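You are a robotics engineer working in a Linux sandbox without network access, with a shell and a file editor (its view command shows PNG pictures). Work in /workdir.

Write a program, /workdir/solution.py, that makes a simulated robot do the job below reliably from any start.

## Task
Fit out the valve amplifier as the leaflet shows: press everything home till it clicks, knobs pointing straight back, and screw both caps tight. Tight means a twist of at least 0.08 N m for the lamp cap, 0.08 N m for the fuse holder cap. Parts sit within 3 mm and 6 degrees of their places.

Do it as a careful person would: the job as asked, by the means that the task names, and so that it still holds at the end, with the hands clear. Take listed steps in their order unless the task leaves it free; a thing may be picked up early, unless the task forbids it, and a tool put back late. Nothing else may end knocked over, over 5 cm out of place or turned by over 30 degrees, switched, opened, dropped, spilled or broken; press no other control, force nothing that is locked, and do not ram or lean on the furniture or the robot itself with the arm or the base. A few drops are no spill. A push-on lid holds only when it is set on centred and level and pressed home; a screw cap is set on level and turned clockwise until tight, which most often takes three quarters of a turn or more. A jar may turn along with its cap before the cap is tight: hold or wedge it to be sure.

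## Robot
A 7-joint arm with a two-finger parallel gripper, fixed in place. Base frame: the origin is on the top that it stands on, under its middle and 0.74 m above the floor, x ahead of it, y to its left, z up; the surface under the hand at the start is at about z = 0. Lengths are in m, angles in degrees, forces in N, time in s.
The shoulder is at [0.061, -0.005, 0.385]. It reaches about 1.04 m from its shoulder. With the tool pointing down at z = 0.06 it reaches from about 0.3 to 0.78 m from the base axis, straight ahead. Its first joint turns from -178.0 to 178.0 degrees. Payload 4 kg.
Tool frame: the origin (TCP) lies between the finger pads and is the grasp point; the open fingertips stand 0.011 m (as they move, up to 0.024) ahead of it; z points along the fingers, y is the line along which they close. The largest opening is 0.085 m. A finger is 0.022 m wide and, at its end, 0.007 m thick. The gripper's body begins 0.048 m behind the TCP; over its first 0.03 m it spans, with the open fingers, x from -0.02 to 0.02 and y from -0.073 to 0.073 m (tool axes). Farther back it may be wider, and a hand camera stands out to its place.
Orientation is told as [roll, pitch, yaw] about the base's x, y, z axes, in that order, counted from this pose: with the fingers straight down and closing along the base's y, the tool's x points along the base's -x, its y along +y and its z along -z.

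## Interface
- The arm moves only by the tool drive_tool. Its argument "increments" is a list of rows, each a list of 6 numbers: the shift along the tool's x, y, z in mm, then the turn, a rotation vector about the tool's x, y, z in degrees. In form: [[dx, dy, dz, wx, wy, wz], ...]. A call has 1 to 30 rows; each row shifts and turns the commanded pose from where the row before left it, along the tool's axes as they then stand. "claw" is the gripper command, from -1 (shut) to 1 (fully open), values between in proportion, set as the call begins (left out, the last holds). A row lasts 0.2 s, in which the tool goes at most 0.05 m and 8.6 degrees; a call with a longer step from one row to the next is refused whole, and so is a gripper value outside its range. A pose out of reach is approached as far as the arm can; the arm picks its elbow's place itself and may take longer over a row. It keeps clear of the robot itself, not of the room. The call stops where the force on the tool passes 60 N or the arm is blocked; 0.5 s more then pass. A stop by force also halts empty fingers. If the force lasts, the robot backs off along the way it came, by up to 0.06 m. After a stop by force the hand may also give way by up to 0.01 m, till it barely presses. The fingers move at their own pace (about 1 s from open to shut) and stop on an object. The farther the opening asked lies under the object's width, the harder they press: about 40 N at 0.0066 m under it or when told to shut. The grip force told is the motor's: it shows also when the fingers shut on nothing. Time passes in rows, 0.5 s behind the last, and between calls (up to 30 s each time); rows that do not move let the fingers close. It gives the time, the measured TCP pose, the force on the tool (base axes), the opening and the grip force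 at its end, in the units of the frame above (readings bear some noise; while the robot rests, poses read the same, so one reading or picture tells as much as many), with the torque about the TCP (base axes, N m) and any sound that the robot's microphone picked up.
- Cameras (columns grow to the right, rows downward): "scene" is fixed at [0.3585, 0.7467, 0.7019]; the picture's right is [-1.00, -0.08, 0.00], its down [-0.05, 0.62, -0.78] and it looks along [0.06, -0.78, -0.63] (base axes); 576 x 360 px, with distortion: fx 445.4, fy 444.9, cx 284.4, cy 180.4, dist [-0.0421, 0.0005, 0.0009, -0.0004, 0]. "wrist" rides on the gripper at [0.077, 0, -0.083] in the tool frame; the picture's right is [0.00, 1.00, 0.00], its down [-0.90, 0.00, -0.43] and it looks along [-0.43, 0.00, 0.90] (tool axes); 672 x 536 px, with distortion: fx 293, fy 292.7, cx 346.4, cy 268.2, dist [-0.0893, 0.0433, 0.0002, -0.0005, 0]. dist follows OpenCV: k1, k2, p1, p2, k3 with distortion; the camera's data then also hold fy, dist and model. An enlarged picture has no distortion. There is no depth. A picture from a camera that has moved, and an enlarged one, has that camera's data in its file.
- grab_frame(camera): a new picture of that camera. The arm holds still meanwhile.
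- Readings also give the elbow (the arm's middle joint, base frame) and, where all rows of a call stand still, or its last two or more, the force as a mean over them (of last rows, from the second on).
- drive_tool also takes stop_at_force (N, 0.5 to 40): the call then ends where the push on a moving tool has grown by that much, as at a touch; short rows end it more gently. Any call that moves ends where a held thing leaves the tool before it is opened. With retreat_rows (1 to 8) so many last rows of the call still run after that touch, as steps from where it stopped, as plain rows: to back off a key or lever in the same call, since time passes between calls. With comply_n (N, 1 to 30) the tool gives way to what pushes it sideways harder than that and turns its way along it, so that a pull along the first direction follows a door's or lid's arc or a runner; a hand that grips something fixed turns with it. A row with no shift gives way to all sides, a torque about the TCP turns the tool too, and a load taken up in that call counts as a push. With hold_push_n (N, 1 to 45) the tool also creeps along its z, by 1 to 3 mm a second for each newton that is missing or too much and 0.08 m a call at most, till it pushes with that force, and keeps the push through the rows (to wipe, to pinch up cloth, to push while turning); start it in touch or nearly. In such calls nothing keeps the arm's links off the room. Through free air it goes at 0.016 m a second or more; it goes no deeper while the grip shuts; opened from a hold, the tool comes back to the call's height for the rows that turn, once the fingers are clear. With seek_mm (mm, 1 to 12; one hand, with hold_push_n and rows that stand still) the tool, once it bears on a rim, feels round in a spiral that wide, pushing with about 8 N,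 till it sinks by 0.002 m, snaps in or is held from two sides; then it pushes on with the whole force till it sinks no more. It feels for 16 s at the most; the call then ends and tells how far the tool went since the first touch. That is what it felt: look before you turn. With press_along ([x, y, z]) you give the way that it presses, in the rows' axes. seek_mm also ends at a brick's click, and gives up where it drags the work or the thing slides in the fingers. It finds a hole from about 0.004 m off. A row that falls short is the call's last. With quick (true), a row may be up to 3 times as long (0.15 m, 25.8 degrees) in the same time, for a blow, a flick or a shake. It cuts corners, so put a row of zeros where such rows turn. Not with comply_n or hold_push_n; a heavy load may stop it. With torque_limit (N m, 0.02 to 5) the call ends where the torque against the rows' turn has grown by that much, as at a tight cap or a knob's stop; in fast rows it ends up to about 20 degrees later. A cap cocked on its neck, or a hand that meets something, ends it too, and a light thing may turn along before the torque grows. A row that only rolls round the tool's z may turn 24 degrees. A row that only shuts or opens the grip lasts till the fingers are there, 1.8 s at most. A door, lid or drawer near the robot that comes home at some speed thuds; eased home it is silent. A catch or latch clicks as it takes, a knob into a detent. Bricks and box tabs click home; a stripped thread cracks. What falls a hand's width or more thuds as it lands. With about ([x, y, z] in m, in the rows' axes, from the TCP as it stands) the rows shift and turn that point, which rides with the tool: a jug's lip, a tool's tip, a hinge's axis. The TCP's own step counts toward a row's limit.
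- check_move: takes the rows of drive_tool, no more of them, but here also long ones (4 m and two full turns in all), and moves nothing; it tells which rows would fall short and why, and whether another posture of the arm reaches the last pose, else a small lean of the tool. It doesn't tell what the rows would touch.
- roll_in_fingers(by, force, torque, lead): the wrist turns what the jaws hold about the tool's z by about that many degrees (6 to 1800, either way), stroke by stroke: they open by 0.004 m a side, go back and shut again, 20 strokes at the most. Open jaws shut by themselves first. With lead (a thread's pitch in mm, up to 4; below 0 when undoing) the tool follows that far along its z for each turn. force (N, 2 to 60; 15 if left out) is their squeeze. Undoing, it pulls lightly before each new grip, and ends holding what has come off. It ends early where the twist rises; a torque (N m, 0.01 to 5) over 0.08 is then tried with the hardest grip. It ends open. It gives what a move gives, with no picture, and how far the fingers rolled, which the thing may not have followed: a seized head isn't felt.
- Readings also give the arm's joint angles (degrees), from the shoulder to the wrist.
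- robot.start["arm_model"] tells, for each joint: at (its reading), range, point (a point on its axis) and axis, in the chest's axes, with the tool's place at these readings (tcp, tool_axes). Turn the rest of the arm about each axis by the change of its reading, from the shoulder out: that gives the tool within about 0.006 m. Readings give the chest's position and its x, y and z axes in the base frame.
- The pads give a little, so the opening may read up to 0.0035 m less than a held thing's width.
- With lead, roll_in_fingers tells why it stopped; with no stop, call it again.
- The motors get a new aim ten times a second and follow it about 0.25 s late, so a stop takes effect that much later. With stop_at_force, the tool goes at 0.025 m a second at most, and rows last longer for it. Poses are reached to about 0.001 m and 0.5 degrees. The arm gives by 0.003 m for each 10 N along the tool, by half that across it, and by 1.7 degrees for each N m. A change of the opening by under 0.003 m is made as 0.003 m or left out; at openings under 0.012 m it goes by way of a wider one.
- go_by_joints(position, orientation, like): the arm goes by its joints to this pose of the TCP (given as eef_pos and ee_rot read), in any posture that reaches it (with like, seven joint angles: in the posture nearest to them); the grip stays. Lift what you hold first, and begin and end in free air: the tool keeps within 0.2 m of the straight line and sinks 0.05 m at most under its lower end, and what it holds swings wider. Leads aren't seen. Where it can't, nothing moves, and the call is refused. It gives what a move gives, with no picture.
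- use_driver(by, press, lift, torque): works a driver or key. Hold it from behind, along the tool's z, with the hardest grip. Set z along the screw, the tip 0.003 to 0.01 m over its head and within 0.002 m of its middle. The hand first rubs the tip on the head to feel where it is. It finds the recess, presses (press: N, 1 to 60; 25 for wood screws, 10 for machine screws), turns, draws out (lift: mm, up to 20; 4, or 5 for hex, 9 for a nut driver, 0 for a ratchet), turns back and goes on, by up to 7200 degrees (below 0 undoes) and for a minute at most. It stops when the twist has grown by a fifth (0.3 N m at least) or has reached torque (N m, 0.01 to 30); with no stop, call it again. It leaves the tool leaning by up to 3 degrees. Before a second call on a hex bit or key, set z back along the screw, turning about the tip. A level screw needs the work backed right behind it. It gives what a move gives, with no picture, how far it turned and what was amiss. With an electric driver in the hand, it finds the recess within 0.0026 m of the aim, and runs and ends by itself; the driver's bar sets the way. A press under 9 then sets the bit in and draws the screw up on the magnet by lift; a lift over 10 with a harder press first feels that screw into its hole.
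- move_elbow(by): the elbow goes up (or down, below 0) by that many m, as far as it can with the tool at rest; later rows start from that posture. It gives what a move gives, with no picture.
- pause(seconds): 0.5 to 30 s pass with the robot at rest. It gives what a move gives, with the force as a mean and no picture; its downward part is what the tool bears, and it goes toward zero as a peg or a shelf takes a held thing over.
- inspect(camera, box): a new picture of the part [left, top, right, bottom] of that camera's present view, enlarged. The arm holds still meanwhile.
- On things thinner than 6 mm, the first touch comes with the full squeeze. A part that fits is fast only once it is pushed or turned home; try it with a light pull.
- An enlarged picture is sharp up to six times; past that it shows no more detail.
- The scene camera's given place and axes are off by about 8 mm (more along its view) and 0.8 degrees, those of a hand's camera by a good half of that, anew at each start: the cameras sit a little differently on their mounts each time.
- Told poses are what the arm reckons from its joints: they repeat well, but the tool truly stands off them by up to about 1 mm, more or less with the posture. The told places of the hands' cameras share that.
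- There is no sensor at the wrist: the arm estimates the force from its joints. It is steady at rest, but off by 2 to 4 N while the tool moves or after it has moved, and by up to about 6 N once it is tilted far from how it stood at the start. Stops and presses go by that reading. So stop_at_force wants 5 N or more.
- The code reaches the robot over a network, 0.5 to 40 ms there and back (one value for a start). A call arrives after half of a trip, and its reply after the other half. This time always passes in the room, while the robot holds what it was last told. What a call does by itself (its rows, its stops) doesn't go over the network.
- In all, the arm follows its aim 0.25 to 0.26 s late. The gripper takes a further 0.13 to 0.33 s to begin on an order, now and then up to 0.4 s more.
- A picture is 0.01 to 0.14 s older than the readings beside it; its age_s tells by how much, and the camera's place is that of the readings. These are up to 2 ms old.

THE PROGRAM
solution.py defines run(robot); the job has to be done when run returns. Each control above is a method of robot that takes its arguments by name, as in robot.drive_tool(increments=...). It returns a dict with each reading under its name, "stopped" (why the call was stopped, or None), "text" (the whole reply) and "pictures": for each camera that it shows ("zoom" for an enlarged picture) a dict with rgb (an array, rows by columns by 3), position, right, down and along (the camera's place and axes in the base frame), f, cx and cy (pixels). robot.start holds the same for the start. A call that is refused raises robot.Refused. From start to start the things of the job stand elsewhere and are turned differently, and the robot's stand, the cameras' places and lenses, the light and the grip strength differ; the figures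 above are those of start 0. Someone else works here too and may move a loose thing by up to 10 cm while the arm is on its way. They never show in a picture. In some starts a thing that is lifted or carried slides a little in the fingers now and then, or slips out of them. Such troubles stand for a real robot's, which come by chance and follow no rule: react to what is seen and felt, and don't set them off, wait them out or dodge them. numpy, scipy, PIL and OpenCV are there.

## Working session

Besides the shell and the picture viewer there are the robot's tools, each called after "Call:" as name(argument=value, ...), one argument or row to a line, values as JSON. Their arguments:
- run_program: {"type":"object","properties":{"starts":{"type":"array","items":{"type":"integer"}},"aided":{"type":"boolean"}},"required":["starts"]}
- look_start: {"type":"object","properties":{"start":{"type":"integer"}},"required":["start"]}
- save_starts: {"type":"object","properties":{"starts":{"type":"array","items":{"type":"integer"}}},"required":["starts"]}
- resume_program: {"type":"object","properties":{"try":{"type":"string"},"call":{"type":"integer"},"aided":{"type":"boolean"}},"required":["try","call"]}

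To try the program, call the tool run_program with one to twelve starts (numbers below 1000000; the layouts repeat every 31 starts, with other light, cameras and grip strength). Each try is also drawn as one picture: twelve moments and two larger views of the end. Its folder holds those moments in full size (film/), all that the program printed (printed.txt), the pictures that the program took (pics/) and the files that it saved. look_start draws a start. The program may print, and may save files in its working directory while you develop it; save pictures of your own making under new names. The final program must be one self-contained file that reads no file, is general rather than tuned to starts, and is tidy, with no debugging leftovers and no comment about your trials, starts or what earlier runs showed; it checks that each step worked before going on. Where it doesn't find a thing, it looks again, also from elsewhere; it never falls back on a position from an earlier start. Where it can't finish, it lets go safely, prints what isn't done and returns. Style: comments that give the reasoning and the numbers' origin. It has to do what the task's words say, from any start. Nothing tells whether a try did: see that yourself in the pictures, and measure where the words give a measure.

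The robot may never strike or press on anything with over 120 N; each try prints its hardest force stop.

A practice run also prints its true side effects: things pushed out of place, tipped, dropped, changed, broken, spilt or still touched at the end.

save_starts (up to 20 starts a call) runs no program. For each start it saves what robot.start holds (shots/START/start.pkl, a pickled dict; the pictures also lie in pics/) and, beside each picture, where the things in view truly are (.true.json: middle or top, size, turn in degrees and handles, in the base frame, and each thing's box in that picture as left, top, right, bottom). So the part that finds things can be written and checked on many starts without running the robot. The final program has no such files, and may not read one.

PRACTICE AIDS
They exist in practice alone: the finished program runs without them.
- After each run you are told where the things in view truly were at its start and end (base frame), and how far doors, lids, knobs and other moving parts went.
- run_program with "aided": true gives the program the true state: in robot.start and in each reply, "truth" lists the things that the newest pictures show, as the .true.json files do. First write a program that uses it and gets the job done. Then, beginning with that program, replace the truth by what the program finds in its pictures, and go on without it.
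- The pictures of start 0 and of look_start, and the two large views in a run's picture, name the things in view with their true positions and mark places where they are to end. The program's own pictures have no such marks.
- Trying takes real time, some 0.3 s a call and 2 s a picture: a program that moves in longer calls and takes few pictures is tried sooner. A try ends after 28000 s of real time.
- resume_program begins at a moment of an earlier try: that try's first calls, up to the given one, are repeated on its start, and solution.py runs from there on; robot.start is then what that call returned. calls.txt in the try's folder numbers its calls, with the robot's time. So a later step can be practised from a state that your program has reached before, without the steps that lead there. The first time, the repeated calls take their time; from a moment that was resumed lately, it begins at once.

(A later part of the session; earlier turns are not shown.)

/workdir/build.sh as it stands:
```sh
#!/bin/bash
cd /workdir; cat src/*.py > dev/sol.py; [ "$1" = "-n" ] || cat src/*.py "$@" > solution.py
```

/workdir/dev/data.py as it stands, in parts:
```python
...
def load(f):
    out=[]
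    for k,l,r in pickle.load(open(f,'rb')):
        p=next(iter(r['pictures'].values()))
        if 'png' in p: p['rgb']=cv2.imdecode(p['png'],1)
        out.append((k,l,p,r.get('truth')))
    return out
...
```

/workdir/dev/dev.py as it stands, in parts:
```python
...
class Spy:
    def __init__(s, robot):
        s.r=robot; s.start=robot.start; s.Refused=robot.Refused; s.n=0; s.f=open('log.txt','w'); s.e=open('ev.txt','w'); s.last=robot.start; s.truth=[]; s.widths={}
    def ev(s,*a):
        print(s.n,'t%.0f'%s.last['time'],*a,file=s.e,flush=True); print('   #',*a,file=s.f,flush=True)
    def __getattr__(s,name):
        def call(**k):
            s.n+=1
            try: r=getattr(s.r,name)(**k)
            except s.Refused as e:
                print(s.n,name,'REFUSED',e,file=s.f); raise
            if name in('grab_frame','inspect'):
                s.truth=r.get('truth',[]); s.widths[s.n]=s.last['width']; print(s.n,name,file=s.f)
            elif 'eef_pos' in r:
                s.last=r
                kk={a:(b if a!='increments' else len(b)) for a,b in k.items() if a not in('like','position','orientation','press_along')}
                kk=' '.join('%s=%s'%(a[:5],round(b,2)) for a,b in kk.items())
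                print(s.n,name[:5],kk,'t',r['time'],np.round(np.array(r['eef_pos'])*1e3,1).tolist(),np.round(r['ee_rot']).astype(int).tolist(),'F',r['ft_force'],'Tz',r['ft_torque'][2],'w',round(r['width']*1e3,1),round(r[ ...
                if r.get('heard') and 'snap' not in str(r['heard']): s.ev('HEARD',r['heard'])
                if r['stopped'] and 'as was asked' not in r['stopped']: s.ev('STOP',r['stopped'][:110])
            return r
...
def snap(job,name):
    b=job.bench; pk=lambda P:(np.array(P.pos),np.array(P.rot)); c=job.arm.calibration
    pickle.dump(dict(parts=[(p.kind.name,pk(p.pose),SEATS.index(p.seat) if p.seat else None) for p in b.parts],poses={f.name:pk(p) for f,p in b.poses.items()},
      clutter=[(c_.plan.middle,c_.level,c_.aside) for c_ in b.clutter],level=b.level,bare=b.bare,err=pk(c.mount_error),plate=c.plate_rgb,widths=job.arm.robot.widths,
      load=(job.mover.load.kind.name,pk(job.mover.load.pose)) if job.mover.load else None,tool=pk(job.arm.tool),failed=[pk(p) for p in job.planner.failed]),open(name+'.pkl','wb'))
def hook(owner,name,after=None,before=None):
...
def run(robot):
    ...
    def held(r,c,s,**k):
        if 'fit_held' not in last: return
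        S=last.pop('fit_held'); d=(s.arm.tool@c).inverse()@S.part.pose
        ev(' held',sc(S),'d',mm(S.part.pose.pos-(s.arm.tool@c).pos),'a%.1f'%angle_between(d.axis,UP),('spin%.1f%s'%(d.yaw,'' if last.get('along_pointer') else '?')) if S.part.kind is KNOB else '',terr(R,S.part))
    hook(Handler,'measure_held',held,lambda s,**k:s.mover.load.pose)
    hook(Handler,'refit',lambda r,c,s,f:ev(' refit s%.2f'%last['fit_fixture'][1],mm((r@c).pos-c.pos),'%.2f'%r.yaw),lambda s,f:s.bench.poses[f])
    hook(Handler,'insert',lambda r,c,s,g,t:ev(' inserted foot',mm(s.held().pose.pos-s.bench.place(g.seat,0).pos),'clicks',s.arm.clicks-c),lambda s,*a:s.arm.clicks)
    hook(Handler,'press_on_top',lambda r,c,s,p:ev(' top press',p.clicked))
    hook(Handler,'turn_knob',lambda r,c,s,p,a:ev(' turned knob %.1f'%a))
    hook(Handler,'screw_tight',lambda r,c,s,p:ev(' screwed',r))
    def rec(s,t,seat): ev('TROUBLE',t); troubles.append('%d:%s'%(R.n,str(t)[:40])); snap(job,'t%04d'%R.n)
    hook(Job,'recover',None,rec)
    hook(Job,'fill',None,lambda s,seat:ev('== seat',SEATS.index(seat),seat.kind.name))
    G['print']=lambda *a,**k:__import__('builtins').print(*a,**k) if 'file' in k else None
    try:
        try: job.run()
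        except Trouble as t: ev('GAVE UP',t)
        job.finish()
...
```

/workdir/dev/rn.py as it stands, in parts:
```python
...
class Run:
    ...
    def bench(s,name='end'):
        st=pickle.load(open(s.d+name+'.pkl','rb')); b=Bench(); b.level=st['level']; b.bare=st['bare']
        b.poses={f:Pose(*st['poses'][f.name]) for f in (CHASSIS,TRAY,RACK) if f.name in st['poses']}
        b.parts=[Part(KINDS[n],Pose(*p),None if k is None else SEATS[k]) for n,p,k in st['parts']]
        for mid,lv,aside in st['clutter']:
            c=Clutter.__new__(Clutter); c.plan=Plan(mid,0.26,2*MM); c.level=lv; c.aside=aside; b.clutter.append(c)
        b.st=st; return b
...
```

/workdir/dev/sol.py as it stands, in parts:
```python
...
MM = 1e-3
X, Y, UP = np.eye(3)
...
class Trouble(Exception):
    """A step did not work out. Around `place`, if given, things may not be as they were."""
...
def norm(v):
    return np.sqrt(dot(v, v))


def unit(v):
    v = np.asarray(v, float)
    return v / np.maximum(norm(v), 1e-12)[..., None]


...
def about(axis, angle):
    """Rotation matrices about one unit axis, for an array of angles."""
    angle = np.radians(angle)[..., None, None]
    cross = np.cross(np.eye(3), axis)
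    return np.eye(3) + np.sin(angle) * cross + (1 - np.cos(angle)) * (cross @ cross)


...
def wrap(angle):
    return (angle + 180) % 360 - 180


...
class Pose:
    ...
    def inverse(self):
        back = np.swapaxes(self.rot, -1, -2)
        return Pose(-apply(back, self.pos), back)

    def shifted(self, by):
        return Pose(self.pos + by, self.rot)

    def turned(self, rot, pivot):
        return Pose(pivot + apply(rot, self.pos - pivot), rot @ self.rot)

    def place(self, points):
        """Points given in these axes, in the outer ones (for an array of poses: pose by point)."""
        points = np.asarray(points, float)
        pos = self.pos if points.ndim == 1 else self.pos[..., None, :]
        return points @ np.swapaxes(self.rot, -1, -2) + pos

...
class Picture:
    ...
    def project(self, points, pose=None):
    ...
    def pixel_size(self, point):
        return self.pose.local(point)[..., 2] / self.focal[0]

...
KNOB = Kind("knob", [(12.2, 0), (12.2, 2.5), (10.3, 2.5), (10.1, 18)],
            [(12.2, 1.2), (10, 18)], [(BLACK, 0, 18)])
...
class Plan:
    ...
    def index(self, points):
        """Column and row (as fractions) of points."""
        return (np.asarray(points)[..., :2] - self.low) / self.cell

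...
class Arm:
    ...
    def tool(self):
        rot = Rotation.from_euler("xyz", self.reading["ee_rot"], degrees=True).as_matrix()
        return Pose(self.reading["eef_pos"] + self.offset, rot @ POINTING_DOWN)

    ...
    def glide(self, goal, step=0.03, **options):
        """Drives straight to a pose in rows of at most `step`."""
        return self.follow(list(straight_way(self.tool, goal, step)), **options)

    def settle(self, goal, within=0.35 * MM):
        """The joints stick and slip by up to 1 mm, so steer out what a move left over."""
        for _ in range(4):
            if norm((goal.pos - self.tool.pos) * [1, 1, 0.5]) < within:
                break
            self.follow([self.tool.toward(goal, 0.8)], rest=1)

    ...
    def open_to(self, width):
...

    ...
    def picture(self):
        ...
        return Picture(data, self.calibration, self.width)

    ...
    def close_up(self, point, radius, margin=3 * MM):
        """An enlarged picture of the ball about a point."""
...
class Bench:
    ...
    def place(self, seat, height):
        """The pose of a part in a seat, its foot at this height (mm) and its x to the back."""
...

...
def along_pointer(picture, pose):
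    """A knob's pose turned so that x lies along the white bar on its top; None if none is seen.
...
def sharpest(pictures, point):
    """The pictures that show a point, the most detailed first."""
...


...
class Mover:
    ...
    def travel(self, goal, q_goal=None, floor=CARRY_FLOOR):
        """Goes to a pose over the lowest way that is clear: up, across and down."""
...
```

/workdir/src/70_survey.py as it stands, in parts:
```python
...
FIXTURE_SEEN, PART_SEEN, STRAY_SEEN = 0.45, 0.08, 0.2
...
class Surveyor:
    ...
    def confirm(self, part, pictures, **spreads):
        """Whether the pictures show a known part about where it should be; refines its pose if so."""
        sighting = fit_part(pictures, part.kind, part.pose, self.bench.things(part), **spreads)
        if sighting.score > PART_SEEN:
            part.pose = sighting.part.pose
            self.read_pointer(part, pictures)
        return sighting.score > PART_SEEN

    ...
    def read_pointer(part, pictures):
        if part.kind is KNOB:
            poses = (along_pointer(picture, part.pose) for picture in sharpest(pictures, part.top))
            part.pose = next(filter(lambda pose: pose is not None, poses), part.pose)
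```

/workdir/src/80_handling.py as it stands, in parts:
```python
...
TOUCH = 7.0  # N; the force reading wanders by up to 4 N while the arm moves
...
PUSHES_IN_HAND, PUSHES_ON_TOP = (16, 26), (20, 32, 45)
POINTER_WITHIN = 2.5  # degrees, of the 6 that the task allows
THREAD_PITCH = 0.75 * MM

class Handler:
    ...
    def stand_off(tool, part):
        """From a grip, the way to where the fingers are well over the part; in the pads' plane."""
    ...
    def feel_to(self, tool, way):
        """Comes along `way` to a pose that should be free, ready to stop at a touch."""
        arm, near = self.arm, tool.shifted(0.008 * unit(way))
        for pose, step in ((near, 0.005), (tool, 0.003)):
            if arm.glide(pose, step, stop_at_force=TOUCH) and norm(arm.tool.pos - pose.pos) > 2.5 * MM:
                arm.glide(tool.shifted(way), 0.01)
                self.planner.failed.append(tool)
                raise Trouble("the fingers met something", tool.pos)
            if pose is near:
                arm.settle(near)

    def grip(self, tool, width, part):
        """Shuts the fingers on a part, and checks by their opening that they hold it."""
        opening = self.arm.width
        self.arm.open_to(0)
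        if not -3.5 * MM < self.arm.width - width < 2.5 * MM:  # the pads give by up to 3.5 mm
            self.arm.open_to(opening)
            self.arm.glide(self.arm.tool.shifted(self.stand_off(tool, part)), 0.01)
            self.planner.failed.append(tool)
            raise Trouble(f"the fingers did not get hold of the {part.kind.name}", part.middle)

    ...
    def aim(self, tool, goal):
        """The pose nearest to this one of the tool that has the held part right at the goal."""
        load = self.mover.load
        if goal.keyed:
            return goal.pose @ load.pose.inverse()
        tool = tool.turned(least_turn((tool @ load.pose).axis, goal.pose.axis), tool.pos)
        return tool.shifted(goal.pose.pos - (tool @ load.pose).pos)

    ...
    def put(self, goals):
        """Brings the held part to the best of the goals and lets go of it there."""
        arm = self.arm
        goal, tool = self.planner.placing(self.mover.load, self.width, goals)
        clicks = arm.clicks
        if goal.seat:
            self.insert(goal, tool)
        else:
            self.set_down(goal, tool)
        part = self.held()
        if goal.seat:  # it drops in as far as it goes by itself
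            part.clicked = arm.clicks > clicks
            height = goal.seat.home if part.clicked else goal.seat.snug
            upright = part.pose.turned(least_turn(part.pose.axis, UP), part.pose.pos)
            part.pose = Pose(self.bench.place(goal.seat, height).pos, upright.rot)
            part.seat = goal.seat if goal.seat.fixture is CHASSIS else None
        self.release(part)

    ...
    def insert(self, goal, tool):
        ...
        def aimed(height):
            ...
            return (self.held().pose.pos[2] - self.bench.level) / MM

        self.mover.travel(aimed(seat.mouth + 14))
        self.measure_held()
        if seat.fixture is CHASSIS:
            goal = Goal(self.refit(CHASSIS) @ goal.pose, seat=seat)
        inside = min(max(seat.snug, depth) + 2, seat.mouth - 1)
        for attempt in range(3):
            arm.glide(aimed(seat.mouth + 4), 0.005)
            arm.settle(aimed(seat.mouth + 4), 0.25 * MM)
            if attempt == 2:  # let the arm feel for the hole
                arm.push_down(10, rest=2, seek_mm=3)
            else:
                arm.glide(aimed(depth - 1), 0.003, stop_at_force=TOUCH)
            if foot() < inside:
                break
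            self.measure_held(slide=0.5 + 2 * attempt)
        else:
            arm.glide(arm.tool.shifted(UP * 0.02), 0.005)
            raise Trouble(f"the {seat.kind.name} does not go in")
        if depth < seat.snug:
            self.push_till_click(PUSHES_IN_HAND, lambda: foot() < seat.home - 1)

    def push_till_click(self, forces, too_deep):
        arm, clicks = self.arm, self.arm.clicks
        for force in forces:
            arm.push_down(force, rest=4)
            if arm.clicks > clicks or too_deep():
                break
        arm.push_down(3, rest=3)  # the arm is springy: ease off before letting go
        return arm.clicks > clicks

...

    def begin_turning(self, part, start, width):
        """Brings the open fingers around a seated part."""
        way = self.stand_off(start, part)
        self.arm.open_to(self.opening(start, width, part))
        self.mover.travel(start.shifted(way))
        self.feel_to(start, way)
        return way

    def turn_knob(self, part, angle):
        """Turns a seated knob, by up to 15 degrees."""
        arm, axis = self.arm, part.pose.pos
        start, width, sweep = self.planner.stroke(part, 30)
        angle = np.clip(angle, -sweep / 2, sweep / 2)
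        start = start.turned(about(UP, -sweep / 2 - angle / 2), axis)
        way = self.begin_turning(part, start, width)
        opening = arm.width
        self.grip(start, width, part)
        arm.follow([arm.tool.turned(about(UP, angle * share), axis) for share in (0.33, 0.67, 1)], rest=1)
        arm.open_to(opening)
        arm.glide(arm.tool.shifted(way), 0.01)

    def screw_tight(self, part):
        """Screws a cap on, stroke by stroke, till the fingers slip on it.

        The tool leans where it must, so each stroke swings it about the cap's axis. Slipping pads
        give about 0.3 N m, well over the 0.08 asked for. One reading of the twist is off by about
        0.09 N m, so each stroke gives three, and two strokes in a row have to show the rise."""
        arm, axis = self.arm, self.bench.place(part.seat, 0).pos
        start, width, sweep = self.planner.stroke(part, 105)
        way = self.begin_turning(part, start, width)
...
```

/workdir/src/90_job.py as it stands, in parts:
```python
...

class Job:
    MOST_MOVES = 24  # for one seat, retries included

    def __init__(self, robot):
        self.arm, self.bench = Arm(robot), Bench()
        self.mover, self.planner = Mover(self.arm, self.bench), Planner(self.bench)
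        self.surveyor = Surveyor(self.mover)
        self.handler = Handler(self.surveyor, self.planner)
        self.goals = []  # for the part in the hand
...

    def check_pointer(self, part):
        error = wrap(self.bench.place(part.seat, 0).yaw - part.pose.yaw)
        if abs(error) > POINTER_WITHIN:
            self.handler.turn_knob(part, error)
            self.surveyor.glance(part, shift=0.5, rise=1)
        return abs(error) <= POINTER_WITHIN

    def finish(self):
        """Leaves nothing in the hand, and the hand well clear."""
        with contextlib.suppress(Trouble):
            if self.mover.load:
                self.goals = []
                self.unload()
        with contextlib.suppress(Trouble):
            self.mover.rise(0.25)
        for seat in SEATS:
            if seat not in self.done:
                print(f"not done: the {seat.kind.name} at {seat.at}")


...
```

```bash
cd /workdir; python3 - <<'E'
def sub(f,a,b,n=1):
    s=open(f).read(); assert a in s,(f,a); open(f,'w').write(s.replace(a,b,n))
F='src/80_handling.py'
s=open(F).read()
a=s.index("    def turn_knob"); b=s.index("    def screw_tight")
s=s[:a]+s[b:]
a=s.index("    def begin_turning"); b=s.index("    def screw_tight")
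s=s[:a]+s[b:]
s=s.replace('''        way = self.begin_turning(part, start, width)
        opening = min(self.opening(start.turned(about(UP, -sweep * share), axis), width, part)
                      for share in (0, 0.5, 1))
''','''        way = self.stand_off(start, part)
        opening = min(self.opening(start.turned(about(UP, -sweep * share), axis), width, part)
                      for share in (0, 0.5, 1))
        arm.open_to(opening)
        self.mover.travel(start.shifted(way))
        self.feel_to(start, way)
''')
a=s.index("        arm, near = self.arm, tool.shifted(0.008"); b=s.index("    def grip(")
s=s[:a]+'''        arm = self.arm
        for short, step in ((12, 5), (5, 4), (0, 3)):  # each leg makes up the last one's error
            pose = tool.shifted(short * MM * unit(way))
            if arm.glide(pose, step * MM, stop_at_force=TOUCH) and norm(arm.tool.pos - pose.pos) > 2.5 * MM:
                arm.glide(tool.shifted(way), 0.01)
                self.planner.failed.append(tool)
                raise Trouble("the fingers met something", tool.pos)

'''+s[b:]
s=s.replace('''        if sighting.score > PART_SEEN:
            self.surveyor.read_pointer(sighting.part, [picture])
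            load.pose = picture.tool.inverse() @ sighting.part.pose
''','''        # One picture tells distance badly, so the record stands unless the picture is at odds with it.
        part = self.held()
        before, now = (picture.project(p.pose.place(load.kind.hull)) for p in (part, sighting.part))
        if sighting.score > PART_SEEN and norm(now - before).mean() * picture.pixel_size(part.middle) > 0.6 * MM:
            part = sighting.part
        self.surveyor.read_pointer(part, [picture])
        load.pose = arm.tool.inverse() @ part.pose
''')
s=s.replace('''            arm.glide(aimed(seat.mouth + 4), 0.005)
            arm.settle(aimed(seat.mouth + 4), 0.25 * MM)
''','''            for over in (8, 3):
                arm.glide(aimed(seat.mouth + over), 0.004)
''')
s=s.replace('''                arm.glide(aimed(depth - 1), 0.003, stop_at_force=TOUCH)
''','''                arm.glide(aimed(max(depth, seat.snug) - 0.5), 0.003, stop_at_force=TOUCH)
''')
s=s.replace('''        if depth < seat.snug:
            self.push_till''','''        if goal.keyed:
            self.true_pointer(seat)
        if depth < seat.snug:
            self.push_till''')
s=s.replace('''    def push_till_click(''','''    def true_pointer(self, seat):
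        """A knob that has clicked home no longer turns, so it is trued while loose on its shaft."""
        arm, snug = self.arm, self.bench.place(seat, seat.snug)
        for _ in range(3):
            seen = along_pointer(arm.close_up(snug.place([0, 0, 0.01]), 0.02), snug)
            error = wrap(snug.yaw - seen.yaw) if seen else 0.0
            if abs(error) < 1.2:
                break
            arm.glide(arm.tool.turned(about(UP, np.clip(error, -15, 15)), snug.pos))
        self.mover.load.pose = arm.tool.inverse() @ snug

    def push_till_click(''')
s=s.replace("POINTER_WITHIN = 2.5  # degrees, of the 6 that the task allows\n","")
open(F,'w').write(s)
F='src/90_job.py'
s=open(F).read()
a=s.index("    def check_pointer"); b=s.index("    def finish")
s=s[:a]+'''    def check_pointer(self, part):
        """A knob that points amiss counts as loose again, so that it is pulled off and put on anew."""
        if abs(wrap(self.bench.place(part.seat, 0).yaw - part.pose.yaw)) > POINTER_WITHIN:
            part.seat, part.clicked = None, False
        return part.clicked

'''+s[b:]
s=s.replace("class Job:","POINTER_WITHIN = 5.0  # degrees: the task's 6, less the error of measuring\n\n\nclass Job:")
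open(F,'w').write(s)
sub('src/70_survey.py','''            poses = (along_pointer(picture, part.pose) for picture in sharpest(pictures, part.top))
            part.pose = next(filter(lambda pose: pose is not None, poses), part.pose)''','''            poses = (along_pointer(picture, part.pose) for picture in sharpest(pictures, part.top))
            part.pose = next(filter(None, poses), part.pose)''')
sub('dev/dev.py',"""    hook(Handler,'turn_knob',lambda r,c,s,p,a:ev(' turned knob %.1f'%a))
""","""    hook(Handler,'true_pointer',lambda r,c,s,seat:ev(' trued by %.1f'%wrap(s.arm.tool.yaw-c),'left',last['along_pointer'] and round(wrap(last['along_pointer'].yaw-s.bench.place(seat,0).yaw),1)),lambda s,seat:s.arm.tool.yaw)
""")
sub('dev/dev.py',"""('spin%.1f%s'%(d.yaw,'' if last.get('along_pointer') else '?')) if S.part.kind is KNOB else '',""","""('spin%.1f%s'%((c.inverse()@s.mover.load.pose).yaw,'' if last.get('along_pointer') else '?')) if S.part.kind is KNOB else '','TAKEN' if norm(c.pos-s.mover.load.pose.pos)>1e-5 else '',""")
sub('dev/dev.py',"s.widths[s.n]=s.last['width'];","s.widths[s.n]=s.last['width']; s.truths[s.n]=s.truth;")
sub('dev/dev.py',"s.widths={}","s.widths={}; s.truths={}")
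sub('dev/dev.py',"widths=job.arm.robot.widths,","widths=job.arm.robot.widths,truths=job.arm.robot.truths if name=='end' else {},")
E
./build.sh dev/dev.py
```

```text
(no output)
```

Call:
run_program(
  starts=[29,0,5,9],
  aided=true,
)

```text
start 29: the program ran to its end; ended at 998 s after 680 calls; force stops 0; side effects: none; picture: runs/018_start29/film.png
truly, at the start (base frame, m): amplifier chassis middle [0.28, 0.21, 0.057], turned -90.0 degrees; preamp valve middle [0.238, 0.582, 0.041], turned -90.0 degrees; valve shield middle [0.51, -0.083, 0.014], turned -8.0 degrees; preamp valve middle [0.238, 0.522, 0.041], turned -90.0 degrees; preamp valve middle [0.238, 0.462, 0.041], turned -90.0 degrees; valve shield middle [0.348, -0.18, 0.039], turned -90.0 degrees; power valve middle [0.3, 0.582, 0.05], turned -90.0 degrees; power valve middle [0.3, 0.522, 0.05], turned -90.0 degrees; rectifier valve middle [0.3, 0.462, 0.055], turned -90.0 degrees; amplifier knob middle [0.298, -0.047, 0.017], turned -70.0 degrees; amplifier knob middle [0.298, -0.109, 0.017], turned -125.0 degrees; amplifier knob middle [0.298, -0.171, 0.017], turned -40.0 degrees; amplifier knob middle [0.255, -0.059, 0.017], turned -100.0 degrees; amplifier knob middle [0.255, -0.121, 0.017], turned -60.0 degrees; amplifier knob middle [0.255, -0.183, 0.017], turned -145.0 degrees; lamp cap middle [0.21, -0.045, 0.023], turned -90.0 degrees
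truly, at the end (base frame, m): amplifier chassis middle [0.28, 0.21, 0.057], turned -90.0 degrees; valve shield middle [0.51, -0.083, 0.014], turned -8.0 degrees; valve shield middle [0.278, 0.305, 0.083], turned -61.0 degrees; preamp valve middle [0.278, 0.25, 0.081], turned -15.0 degrees; valve shield middle [0.278, 0.36, 0.083], turned -44.0 degrees; power valve middle [0.3, 0.582, 0.05], turned -90.0 degrees; power valve middle [0.3, 0.522, 0.05], turned -90.0 degrees; rectifier valve middle [0.3, 0.462, 0.055], turned -90.0 degrees; amplifier knob middle [0.212, 0.145, 0.064], turned -91.0 degrees; amplifier knob middle [0.212, 0.365, 0.064], turned -90.0 degrees; amplifier knob middle [0.212, 0.233, 0.064], turned -90.0 degrees; amplifier knob middle [0.212, 0.189, 0.064], turned -89.0 degrees; amplifier knob middle [0.212, 0.277, 0.064], turned -90.0 degrees; amplifier knob middle [0.212, 0.321, 0.064], turned -90.0 degrees; lamp cap middle [0.212, 0.095, 0.073], turned -45.0 degrees; fuse holder cap middle [0.212, 0.048, 0.079], turned -46.0 degrees
done 15 t998 cpu73 calls 680 12 troubles 668:the shield is not where it was | 679:no shield is within the fingers' reach | 679:no shield is within the fingers' reach

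start 0: the program ran to its end; ended at 445 s after 305 calls; force stops 0; side effects: none; picture: runs/018_start0/film.png
truly, at the start (base frame, m): amplifier chassis middle [0.356, -0.034, 0.057], turned -135.0 degrees; preamp valve middle [0.588, 0.245, 0.041], turned -136.0 degrees; valve shield middle [0.211, -0.281, 0.039], turned -135.0 degrees; preamp valve middle [0.543, 0.267, 0.011], turned -145.0 degrees; valve shield middle [0.162, -0.332, 0.022], turned 73.0 degrees; preamp valve middle [0.502, 0.161, 0.041], turned -136.0 degrees; valve shield middle [0.125, -0.384, 0.022], turned -146.0 degrees; power valve middle [0.631, 0.201, 0.05], turned -136.0 degrees; power valve middle [0.588, 0.159, 0.05], turned -136.0 degrees; rectifier valve middle [0.545, 0.117, 0.055], turned -136.0 degrees; amplifier knob middle [0.178, -0.244, 0.017], turned -115.0 degrees; amplifier knob middle [0.134, -0.288, 0.017], turned -170.0 degrees; amplifier knob middle [0.09, -0.332, 0.017], turned -85.0 degrees; amplifier knob middle [0.139, -0.222, 0.017], turned -145.0 degrees; amplifier knob middle [0.095, -0.266, 0.017], turned -105.0 degrees; amplifier knob middle [0.051, -0.31, 0.017], turned 170.0 degrees
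truly, at the end (base frame, m): amplifier chassis middle [0.356, -0.034, 0.057], turned -135.0 degrees; mains fuse middle [0.193, -0.101, 0.068], turned -101.0 degrees; preamp valve middle [0.588, 0.245, 0.041], turned -136.0 degrees; valve shield middle [0.211, -0.281, 0.039], turned -135.0 degrees; preamp valve middle [0.543, 0.267, 0.011], turned -145.0 degrees; valve shield middle [0.162, -0.332, 0.022], turned 73.0 degrees; preamp valve middle [0.502, 0.161, 0.041], turned -136.0 degrees; valve shield middle [0.125, -0.384, 0.022], turned -146.0 degrees; power valve middle [0.631, 0.201, 0.05], turned -136.0 degrees; power valve middle [0.588, 0.159, 0.05], turned -136.0 degrees; rectifier valve middle [0.545, 0.117, 0.055], turned -136.0 degrees; amplifier knob middle [0.262, -0.032, 0.064], turned -137.0 degrees; amplifier knob middle [0.355, 0.061, 0.064], turned -135.0 degrees; amplifier knob middle [0.386, 0.092, 0.064], turned -135.0 degrees; amplifier knob middle [0.324, 0.03, 0.064], turned -135.0 degrees; amplifier knob middle [0.418, 0.123, 0.064], turned -137.0 degrees
done 7 t445 cpu72 calls 305 19 troubles 95:the knob has shifted | 124:the knob has shifted | 154:the knob has shifted

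start 5: the program ran to its end; ended at 766 s after 546 calls; force stops 0; side effects: none; picture: runs/018_start5/film.png
truly, at the start (base frame, m): amplifier chassis middle [0.284, 0.126, 0.057], turned 89.0 degrees; preamp valve middle [0.247, 0.527, 0.011], turned 167.0 degrees; valve shield middle [0.36, -0.162, 0.022], turned 101.0 degrees; preamp valve middle [0.238, 0.422, 0.041], turned -90.0 degrees; valve shield middle [0.343, -0.21, 0.039], turned -92.0 degrees; preamp valve middle [0.238, 0.362, 0.041], turned -90.0 degrees; valve shield middle [0.341, -0.275, 0.039], turned -92.0 degrees; power valve middle [0.3, 0.482, 0.05], turned -90.0 degrees; power valve middle [0.3, 0.422, 0.05], turned -90.0 degrees; rectifier valve middle [0.3, 0.362, 0.055], turned -90.0 degrees; amplifier knob middle [0.296, -0.141, 0.017], turned -72.0 degrees; amplifier knob middle [0.293, -0.202, 0.017], turned -127.0 degrees; amplifier knob middle [0.291, -0.264, 0.017], turned -42.0 degrees; amplifier knob middle [0.252, -0.151, 0.017], turned -102.0 degrees; amplifier knob middle [0.25, -0.213, 0.017], turned -62.0 degrees; amplifier knob middle [0.248, -0.275, 0.017], turned -147.0 degrees
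truly, at the end (base frame, m): amplifier chassis middle [0.284, 0.126, 0.057], turned 89.0 degrees; preamp valve middle [0.247, 0.527, 0.011], turned 167.0 degrees; valve shield middle [0.359, -0.159, 0.022], turned 163.0 degrees; preamp valve middle [0.238, 0.422, 0.041], turned -90.0 degrees; valve shield middle [0.344, -0.208, 0.039], turned -93.0 degrees; valve shield middle [0.341, -0.273, 0.039], turned -93.0 degrees; power valve middle [0.3, 0.482, 0.05], turned -90.0 degrees; power valve middle [0.3, 0.422, 0.05], turned -90.0 degrees; rectifier valve middle [0.3, 0.362, 0.055], turned -90.0 degrees; amplifier knob middle [0.354, 0.189, 0.064], turned 89.0 degrees; amplifier knob middle [0.348, -0.031, 0.064], turned 89.0 degrees; amplifier knob middle [0.352, 0.101, 0.064], turned 88.0 degrees; amplifier knob middle [0.353, 0.145, 0.064], turned 87.0 degrees; amplifier knob middle [0.351, 0.057, 0.064], turned 89.0 degrees; amplifier knob middle [0.35, 0.013, 0.064], turned 90.0 degrees; pilot bulb middle [0.168, -0.316, 0.005], turned -109.0 degrees
done 7 t766 cpu68 calls 546 19 troubles 99:the knob has shifted | 106:the knob has shifted | 113:the knob has shifted

start 9: the program ran to its end; ended at 565 s after 430 calls; force stops 0; side effects: none; picture: runs/018_start9/film.png
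truly, at the start (base frame, m): amplifier chassis middle [0.284, 0.147, 0.057], turned -93.0 degrees; preamp valve middle [0.193, 0.516, 0.011], turned -87.0 degrees; valve shield middle [0.348, -0.1, 0.039], turned -90.0 degrees; preamp valve middle [0.244, 0.474, 0.041], turned -92.0 degrees; valve shield middle [0.348, -0.165, 0.039], turned -90.0 degrees; preamp valve middle [0.242, 0.414, 0.041], turned -92.0 degrees; valve shield middle [0.372, -0.233, 0.022], turned 163.0 degrees; power valve middle [0.308, 0.532, 0.05], turned -92.0 degrees; power valve middle [0.306, 0.472, 0.05], turned -92.0 degrees; rectifier valve middle [0.358, 0.405, 0.015], turned -16.0 degrees; amplifier knob middle [0.298, -0.097, 0.017], turned -70.0 degrees; amplifier knob middle [0.298, -0.159, 0.017], turned -125.0 degrees; amplifier knob middle [0.298, -0.221, 0.017], turned -40.0 degrees; amplifier knob middle [0.255, -0.109, 0.017], turned -100.0 degrees; amplifier knob middle [0.255, -0.171, 0.017], turned -60.0 degrees; amplifier knob middle [0.255, -0.233, 0.017], turned -145.0 degrees
truly, at the end (base frame, m): amplifier chassis middle [0.284, 0.147, 0.057], turned -93.0 degrees; mains fuse middle [0.208, -0.195, 0.024], turned -90.0 degrees; preamp valve middle [0.193, 0.516, 0.011], turned -87.0 degrees; valve shield middle [0.348, -0.1, 0.039], turned -90.0 degrees; preamp valve middle [0.244, 0.474, 0.041], turned -92.0 degrees; valve shield middle [0.348, -0.165, 0.039], turned -90.0 degrees; preamp valve middle [0.242, 0.414, 0.041], turned -92.0 degrees; valve shield middle [0.372, -0.233, 0.022], turned 163.0 degrees; power valve middle [0.308, 0.532, 0.05], turned -92.0 degrees; power valve middle [0.306, 0.472, 0.05], turned -92.0 degrees; rectifier valve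 middle [0.358, 0.405, 0.015], turned -16.0 degrees; amplifier knob middle [0.298, -0.097, 0.017], turned -70.0 degrees; amplifier knob middle [0.298, -0.159, 0.017], turned -125.0 degrees; amplifier knob middle [0.298, -0.221, 0.017], turned -40.0 degrees; amplifier knob middle [0.255, -0.109, 0.017], turned -100.0 degrees; amplifier knob middle [0.255, -0.171, 0.017], turned -60.0 degrees
done 0 t565 cpu47 calls 430 12 troubles 198:the knob has shifted | 210:the fingers did not get hold of the knob | 238:the fingers did not get hold of the knob
```

```bash
cd /workdir; sed -n '/== seat 6/,$p' runs/018_start29/ev.txt | cut -c1-150 | head -105
```

```text
230 t291 == seat 6 fuse
230 t291 PLAN fuse (209 -144 23) up2 c1.8 a22 h22 tilt20 -> seat cpu3
234 t299  glance fuse 87/21 d (-0.1 0.1 -0.0) a0.1 z7.9  T(1.1 0.3 -0.2)/0 
238 t304  grip w6.1/6.0 f37 off (0.3 0.1 -1.3)
242 t310  held 90/30 d (-2.4 -0.8 0.4) a3.9  TAKEN T(-0.0 -0.0 -0.5)/2
243 t310  refit s0.89 (0.1 -0.2 -0.0) 0.01
246 t314  inserted foot (-0.6 0.4 56.8) clicks 0
249 t316  glance fuse 95/72 d (-0.3 0.4 -0.7) a1.0 z51.7  T(0.6 1.1 -0.3)/0 
249 t316 == seat 7 bulb
249 t316 PLAN bulb (208 -184 22) up1 c1.6 a22 h17 tilt23 -> seat cpu1
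253 t322  glance bulb 94/50 d (0.5 0.4 -0.0) a0.0 z8.8   
257 t327  grip w10.7/11.0 f39 off (-0.3 -0.7 -0.1)
261 t333  held 98/79 d (0.3 -0.3 0.5) a0.6  TAKEN 
262 t333  refit s0.86 (-0.0 0.0 0.1) -0.03
265 t336  inserted foot (0.2 0.4 58.0) clicks 0
268 t339  glance bulb 99/34 d (-0.4 -0.4 0.3) a0.3 z54.1   
278 t351  top press True
279 t351  glance bulb 94/29 d (-0.0 0.1 -0.0) a0.0 z52.5   
279 t351 == seat 8 fuse cap
279 t351 PLAN fuse cap (210 -92 18) up0 c0.8 a22 h9 tilt22 -> seat cpu0
283 t356  glance fuse cap 97/65 d (-0.2 0.4 0.0) a0.1 z8.3   
287 t361  grip w20.8/21.0 f39 off (0.2 -0.2 -0.5)
290 t365  held 88/47 d (0.2 -0.3 -0.3) a1.1   
291 t365  refit s0.88 (0.2 -0.2 0.0) -0.05
294 t369  inserted foot (0.2 -0.2 71.1) clicks 0
297 t371  glance fuse cap 92/66 d (0.2 0.0 -0.1) a0.7 z71.4   
297 t371  stroke tilt22 sweep90
392 t529  screwed True
393 t529  glance fuse cap 97/59 d (0.4 -0.3 -0.8) a0.2 z68.4   
393 t529 == seat 9 lamp cap
393 t529 PLAN lamp cap (210 -44 23) up0 c0.5 a22 h10 tilt22 -> seat cpu0
397 t532  glance lamp cap 78/37 d (-0.1 0.1 0.0) a0.1 z8.2   
401 t537  grip w22.1/23.0 f39 off (-0.4 0.3 -0.0)
405 t542  held 90/62 d (0.2 0.3 0.0) a1.3   
406 t542  refit s0.85 (-0.8 0.3 -0.0) 0.36
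409 t546  inserted foot (0.1 -0.2 60.8) clicks 0
412 t549  glance lamp cap 90/38 d (0.7 0.4 0.6) a0.3 z62.2   
412 t549  stroke tilt22 sweep105
509 t706  screwed True
510 t706  glance lamp cap 79/37 d (0.5 -0.0 -0.6) a0.2 z58.7   
510 t706 == seat 10 preamp valve
510 t706 PLAN preamp valve (239 582 40) up0 c0.2 a0 h24 tilt0 -> seat cpu0
514 t712  glance preamp valve 82/81 d (-0.3 0.0 0.0) a0.1 z13.3  T(0.7 0.3 -0.2)/0 
518 t718  grip w20.8/21.0 f39 off (-0.3 0.6 0.1)
522 t724  held 83/85 d (-0.8 -0.7 -0.3) a1.2   T(0.5 0.9 0.1)/1
523 t724  refit s0.83 (0.9 -0.3 0.0) -0.23
529 t731  inserted foot (0.3 0.4 52.3) clicks 1
532 t734  glance preamp valve 95/80 d (0.2 0.5 0.0) a0.4 z53.5  T(0.7 1.2 0.0)/0 
532 t734 == seat 11 preamp valve
532 t734 PLAN preamp valve (239 522 40) up2 c0.2 a0 h24 tilt2 -> seat cpu0
536 t738  glance preamp valve 92/77 d (-0.5 0.3 0.0) a0.1 z13.4  T(0.6 0.3 -0.2)/0 
540 t744  grip w20.8/21.0 f39 off (-0.5 0.7 -0.8)
544 t750  held 74/95 d (0.1 0.1 -0.1) a0.5   T(0.1 0.7 0.1)/2
545 t750  refit s0.82 (-0.4 -0.1 0.0) -0.05
551 t757  inserted foot (0.1 -0.4 52.3) clicks 1
554 t760  glance preamp valve 92/80 d (0.5 0.3 0.1) a0.4 z53.7  T(0.9 0.8 0.2)/0 
554 t760 == seat 12 preamp valve
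554 t760 PLAN preamp valve (239 462 40) up1 c0.2 a0 h24 tilt1 -> seat cpu0
558 t765  glance preamp valve 72/73 d (-0.9 0.4 0.0) a0.1 z13.1  T(0.3 0.9 -0.4)/0 
562 t771  grip w20.8/21.0 f39 off (-0.3 0.4 -0.2)
566 t777  held 79/93 d (-0.4 -0.0 0.6) a1.4   T(0.2 1.1 0.6)/1
567 t777  refit s0.78 (0.1 0.1 0.0) -0.03
573 t784  inserted foot (0.1 -0.1 52.2) clicks 1
576 t787  glance preamp valve 84/81 d (0.8 0.3 0.0) a0.9 z53.6  T(1.0 1.0 0.0)/0 
576 t787 == seat 13 shield
576 t787 PLAN shield (348 -179 38) up0 c0.2 a0 h20 tilt0 -> seat cpu0
580 t794  glance shield 93/63 d (-0.3 0.3 -0.1) a0.0 z7.7  T(0.4 0.8 -0.3)/0 
584 t799  grip w28.8/29.0 f39 off (-0.1 0.2 0.2)
588 t807  held 89/33 d (-0.2 -0.1 -0.5) a0.2   T(-0.1 -0.3 -0.5)/0
589 t807  refit s0.79 (0.2 0.1 0.0) 0.09
593 t813  held 95/45 d (-0.0 -0.4 -0.3) a0.8   T(-0.2 -0.1 0.0)/1
597 t821  held 92/52 d (-0.2 -0.9 -0.5) a2.7  TAKEN T(0.5 0.3 -0.7)/3
600 t836 STOP stopped in row 2: it sank and bears again, or is held from two sides; the commanded pose is now the measured o
602 t838  inserted foot (0.3 -0.3 52.5) clicks 0
605 t842  glance shield 53/79 d (0.1 -0.4 -0.1) a0.6 z62.5  T(0.4 -0.1 8.5)/0 
616 t859  top press True
617 t859  glance shield 96/94 d (0.5 -0.0 -2.1) a0.4 z52.5  T(0.8 0.5 0.5)/0 
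617 t859 == seat 14 shield
617 t859 PLAN shield (384 0 14) LY-2/90 c9.4 a90 h48 tilt15 -> lay cpu4
621 t869  glance shield 91/69 d (-0.1 0.5 -0.0) a0.1 z14.0  T(0.5 1.6 0.2)/90 
625 t874  grip w27.5/29.0 f39 off (-0.5 -0.1 -0.9)
632 t892  held 93/61 d (-0.0 -0.7 -0.9) a0.4   T(0.6 0.6 -1.3)/90
637 t898  glance shield 88/75 d (-0.4 -0.2 -0.2) a0.1 z13.7  T(0.6 0.7 -0.2)/90 
637 t898 PLAN shield (479 -270 13) LY-90/90 c2.1 a37 h36 tilt53 -> seat cpu1
641 t904  glance shield 88/85 d (0.7 -0.3 -0.1) a0.1 z13.6  T(1.2 0.4 -0.3)/90 
645 t909  grip w27.9/29.0 f39 off (-0.0 0.4 0.5)
650 t920  held 95/80 d (-0.4 -0.1 -0.2) a0.2   T(-0.3 0.4 0.2)/0
651 t920  refit s0.71 (0.4 -0.3 0.0) 0.02
655 t926  held 91/52 d (-0.6 0.1 -0.5) a0.2   T(-0.3 1.1 -0.4)/0
660 t936  inserted foot (-0.3 0.3 52.3) clicks 1
663 t939  glance shield 87/22 d (-1.1 -0.0 -2.8) a0.1 z51.7  T(-0.1 0.2 -0.3)/0 
663 t939 == seat 15 shield
663 t939 PLAN shield (521 69 14) LY-92/90 c10.3 a22 h24 tilt68 -> seat cpu2
668 t952  glance shield 11/39 d (-2.2 -0.7 -0.0) a6.6 z14.8   FAIL
668 t952 TROUBLE the shield is not where it was
679 t968 study (521.8 69.0) missing {}
679 t968 PLAN None cpu3
679 t968 PLAN None cpu0
679 t968 TROUBLE no shield is within the fingers' reach
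679 t968 PLAN None cpu3
679 t968 PLAN None cpu0
679 t968 TROUBLE no shield is within the fingers' reach
679 t968 PLAN None cpu3
679 t968 PLAN None cpu0
679 t968 TROUBLE no shield is within the fingers' reach
```

```bash
cd /workdir; wc -l src/*.py; ls runs | tail -20
```

```text
   163 src/10_geometry.py
   125 src/20_robot.py
   119 src/25_pictures.py
   174 src/30_things.py
   136 src/35_parts.py
   225 src/40_vision.py
   108 src/50_arm.py
    84 src/55_bench.py
   242 src/57_finding.py
   110 src/60_motion.py
   306 src/65_grips.py
   210 src/70_survey.py
   278 src/80_handling.py
   109 src/90_job.py
  2389 total
015_start10
015_start13
015_start16
015_start17
015_start19
015_start22
015_start25
015_start26
015_start28
015_start5
015_start9
016_start22
016_start26
016_start5
016_start9
017_start29
018_start0
018_start29
018_start5
018_start9
```

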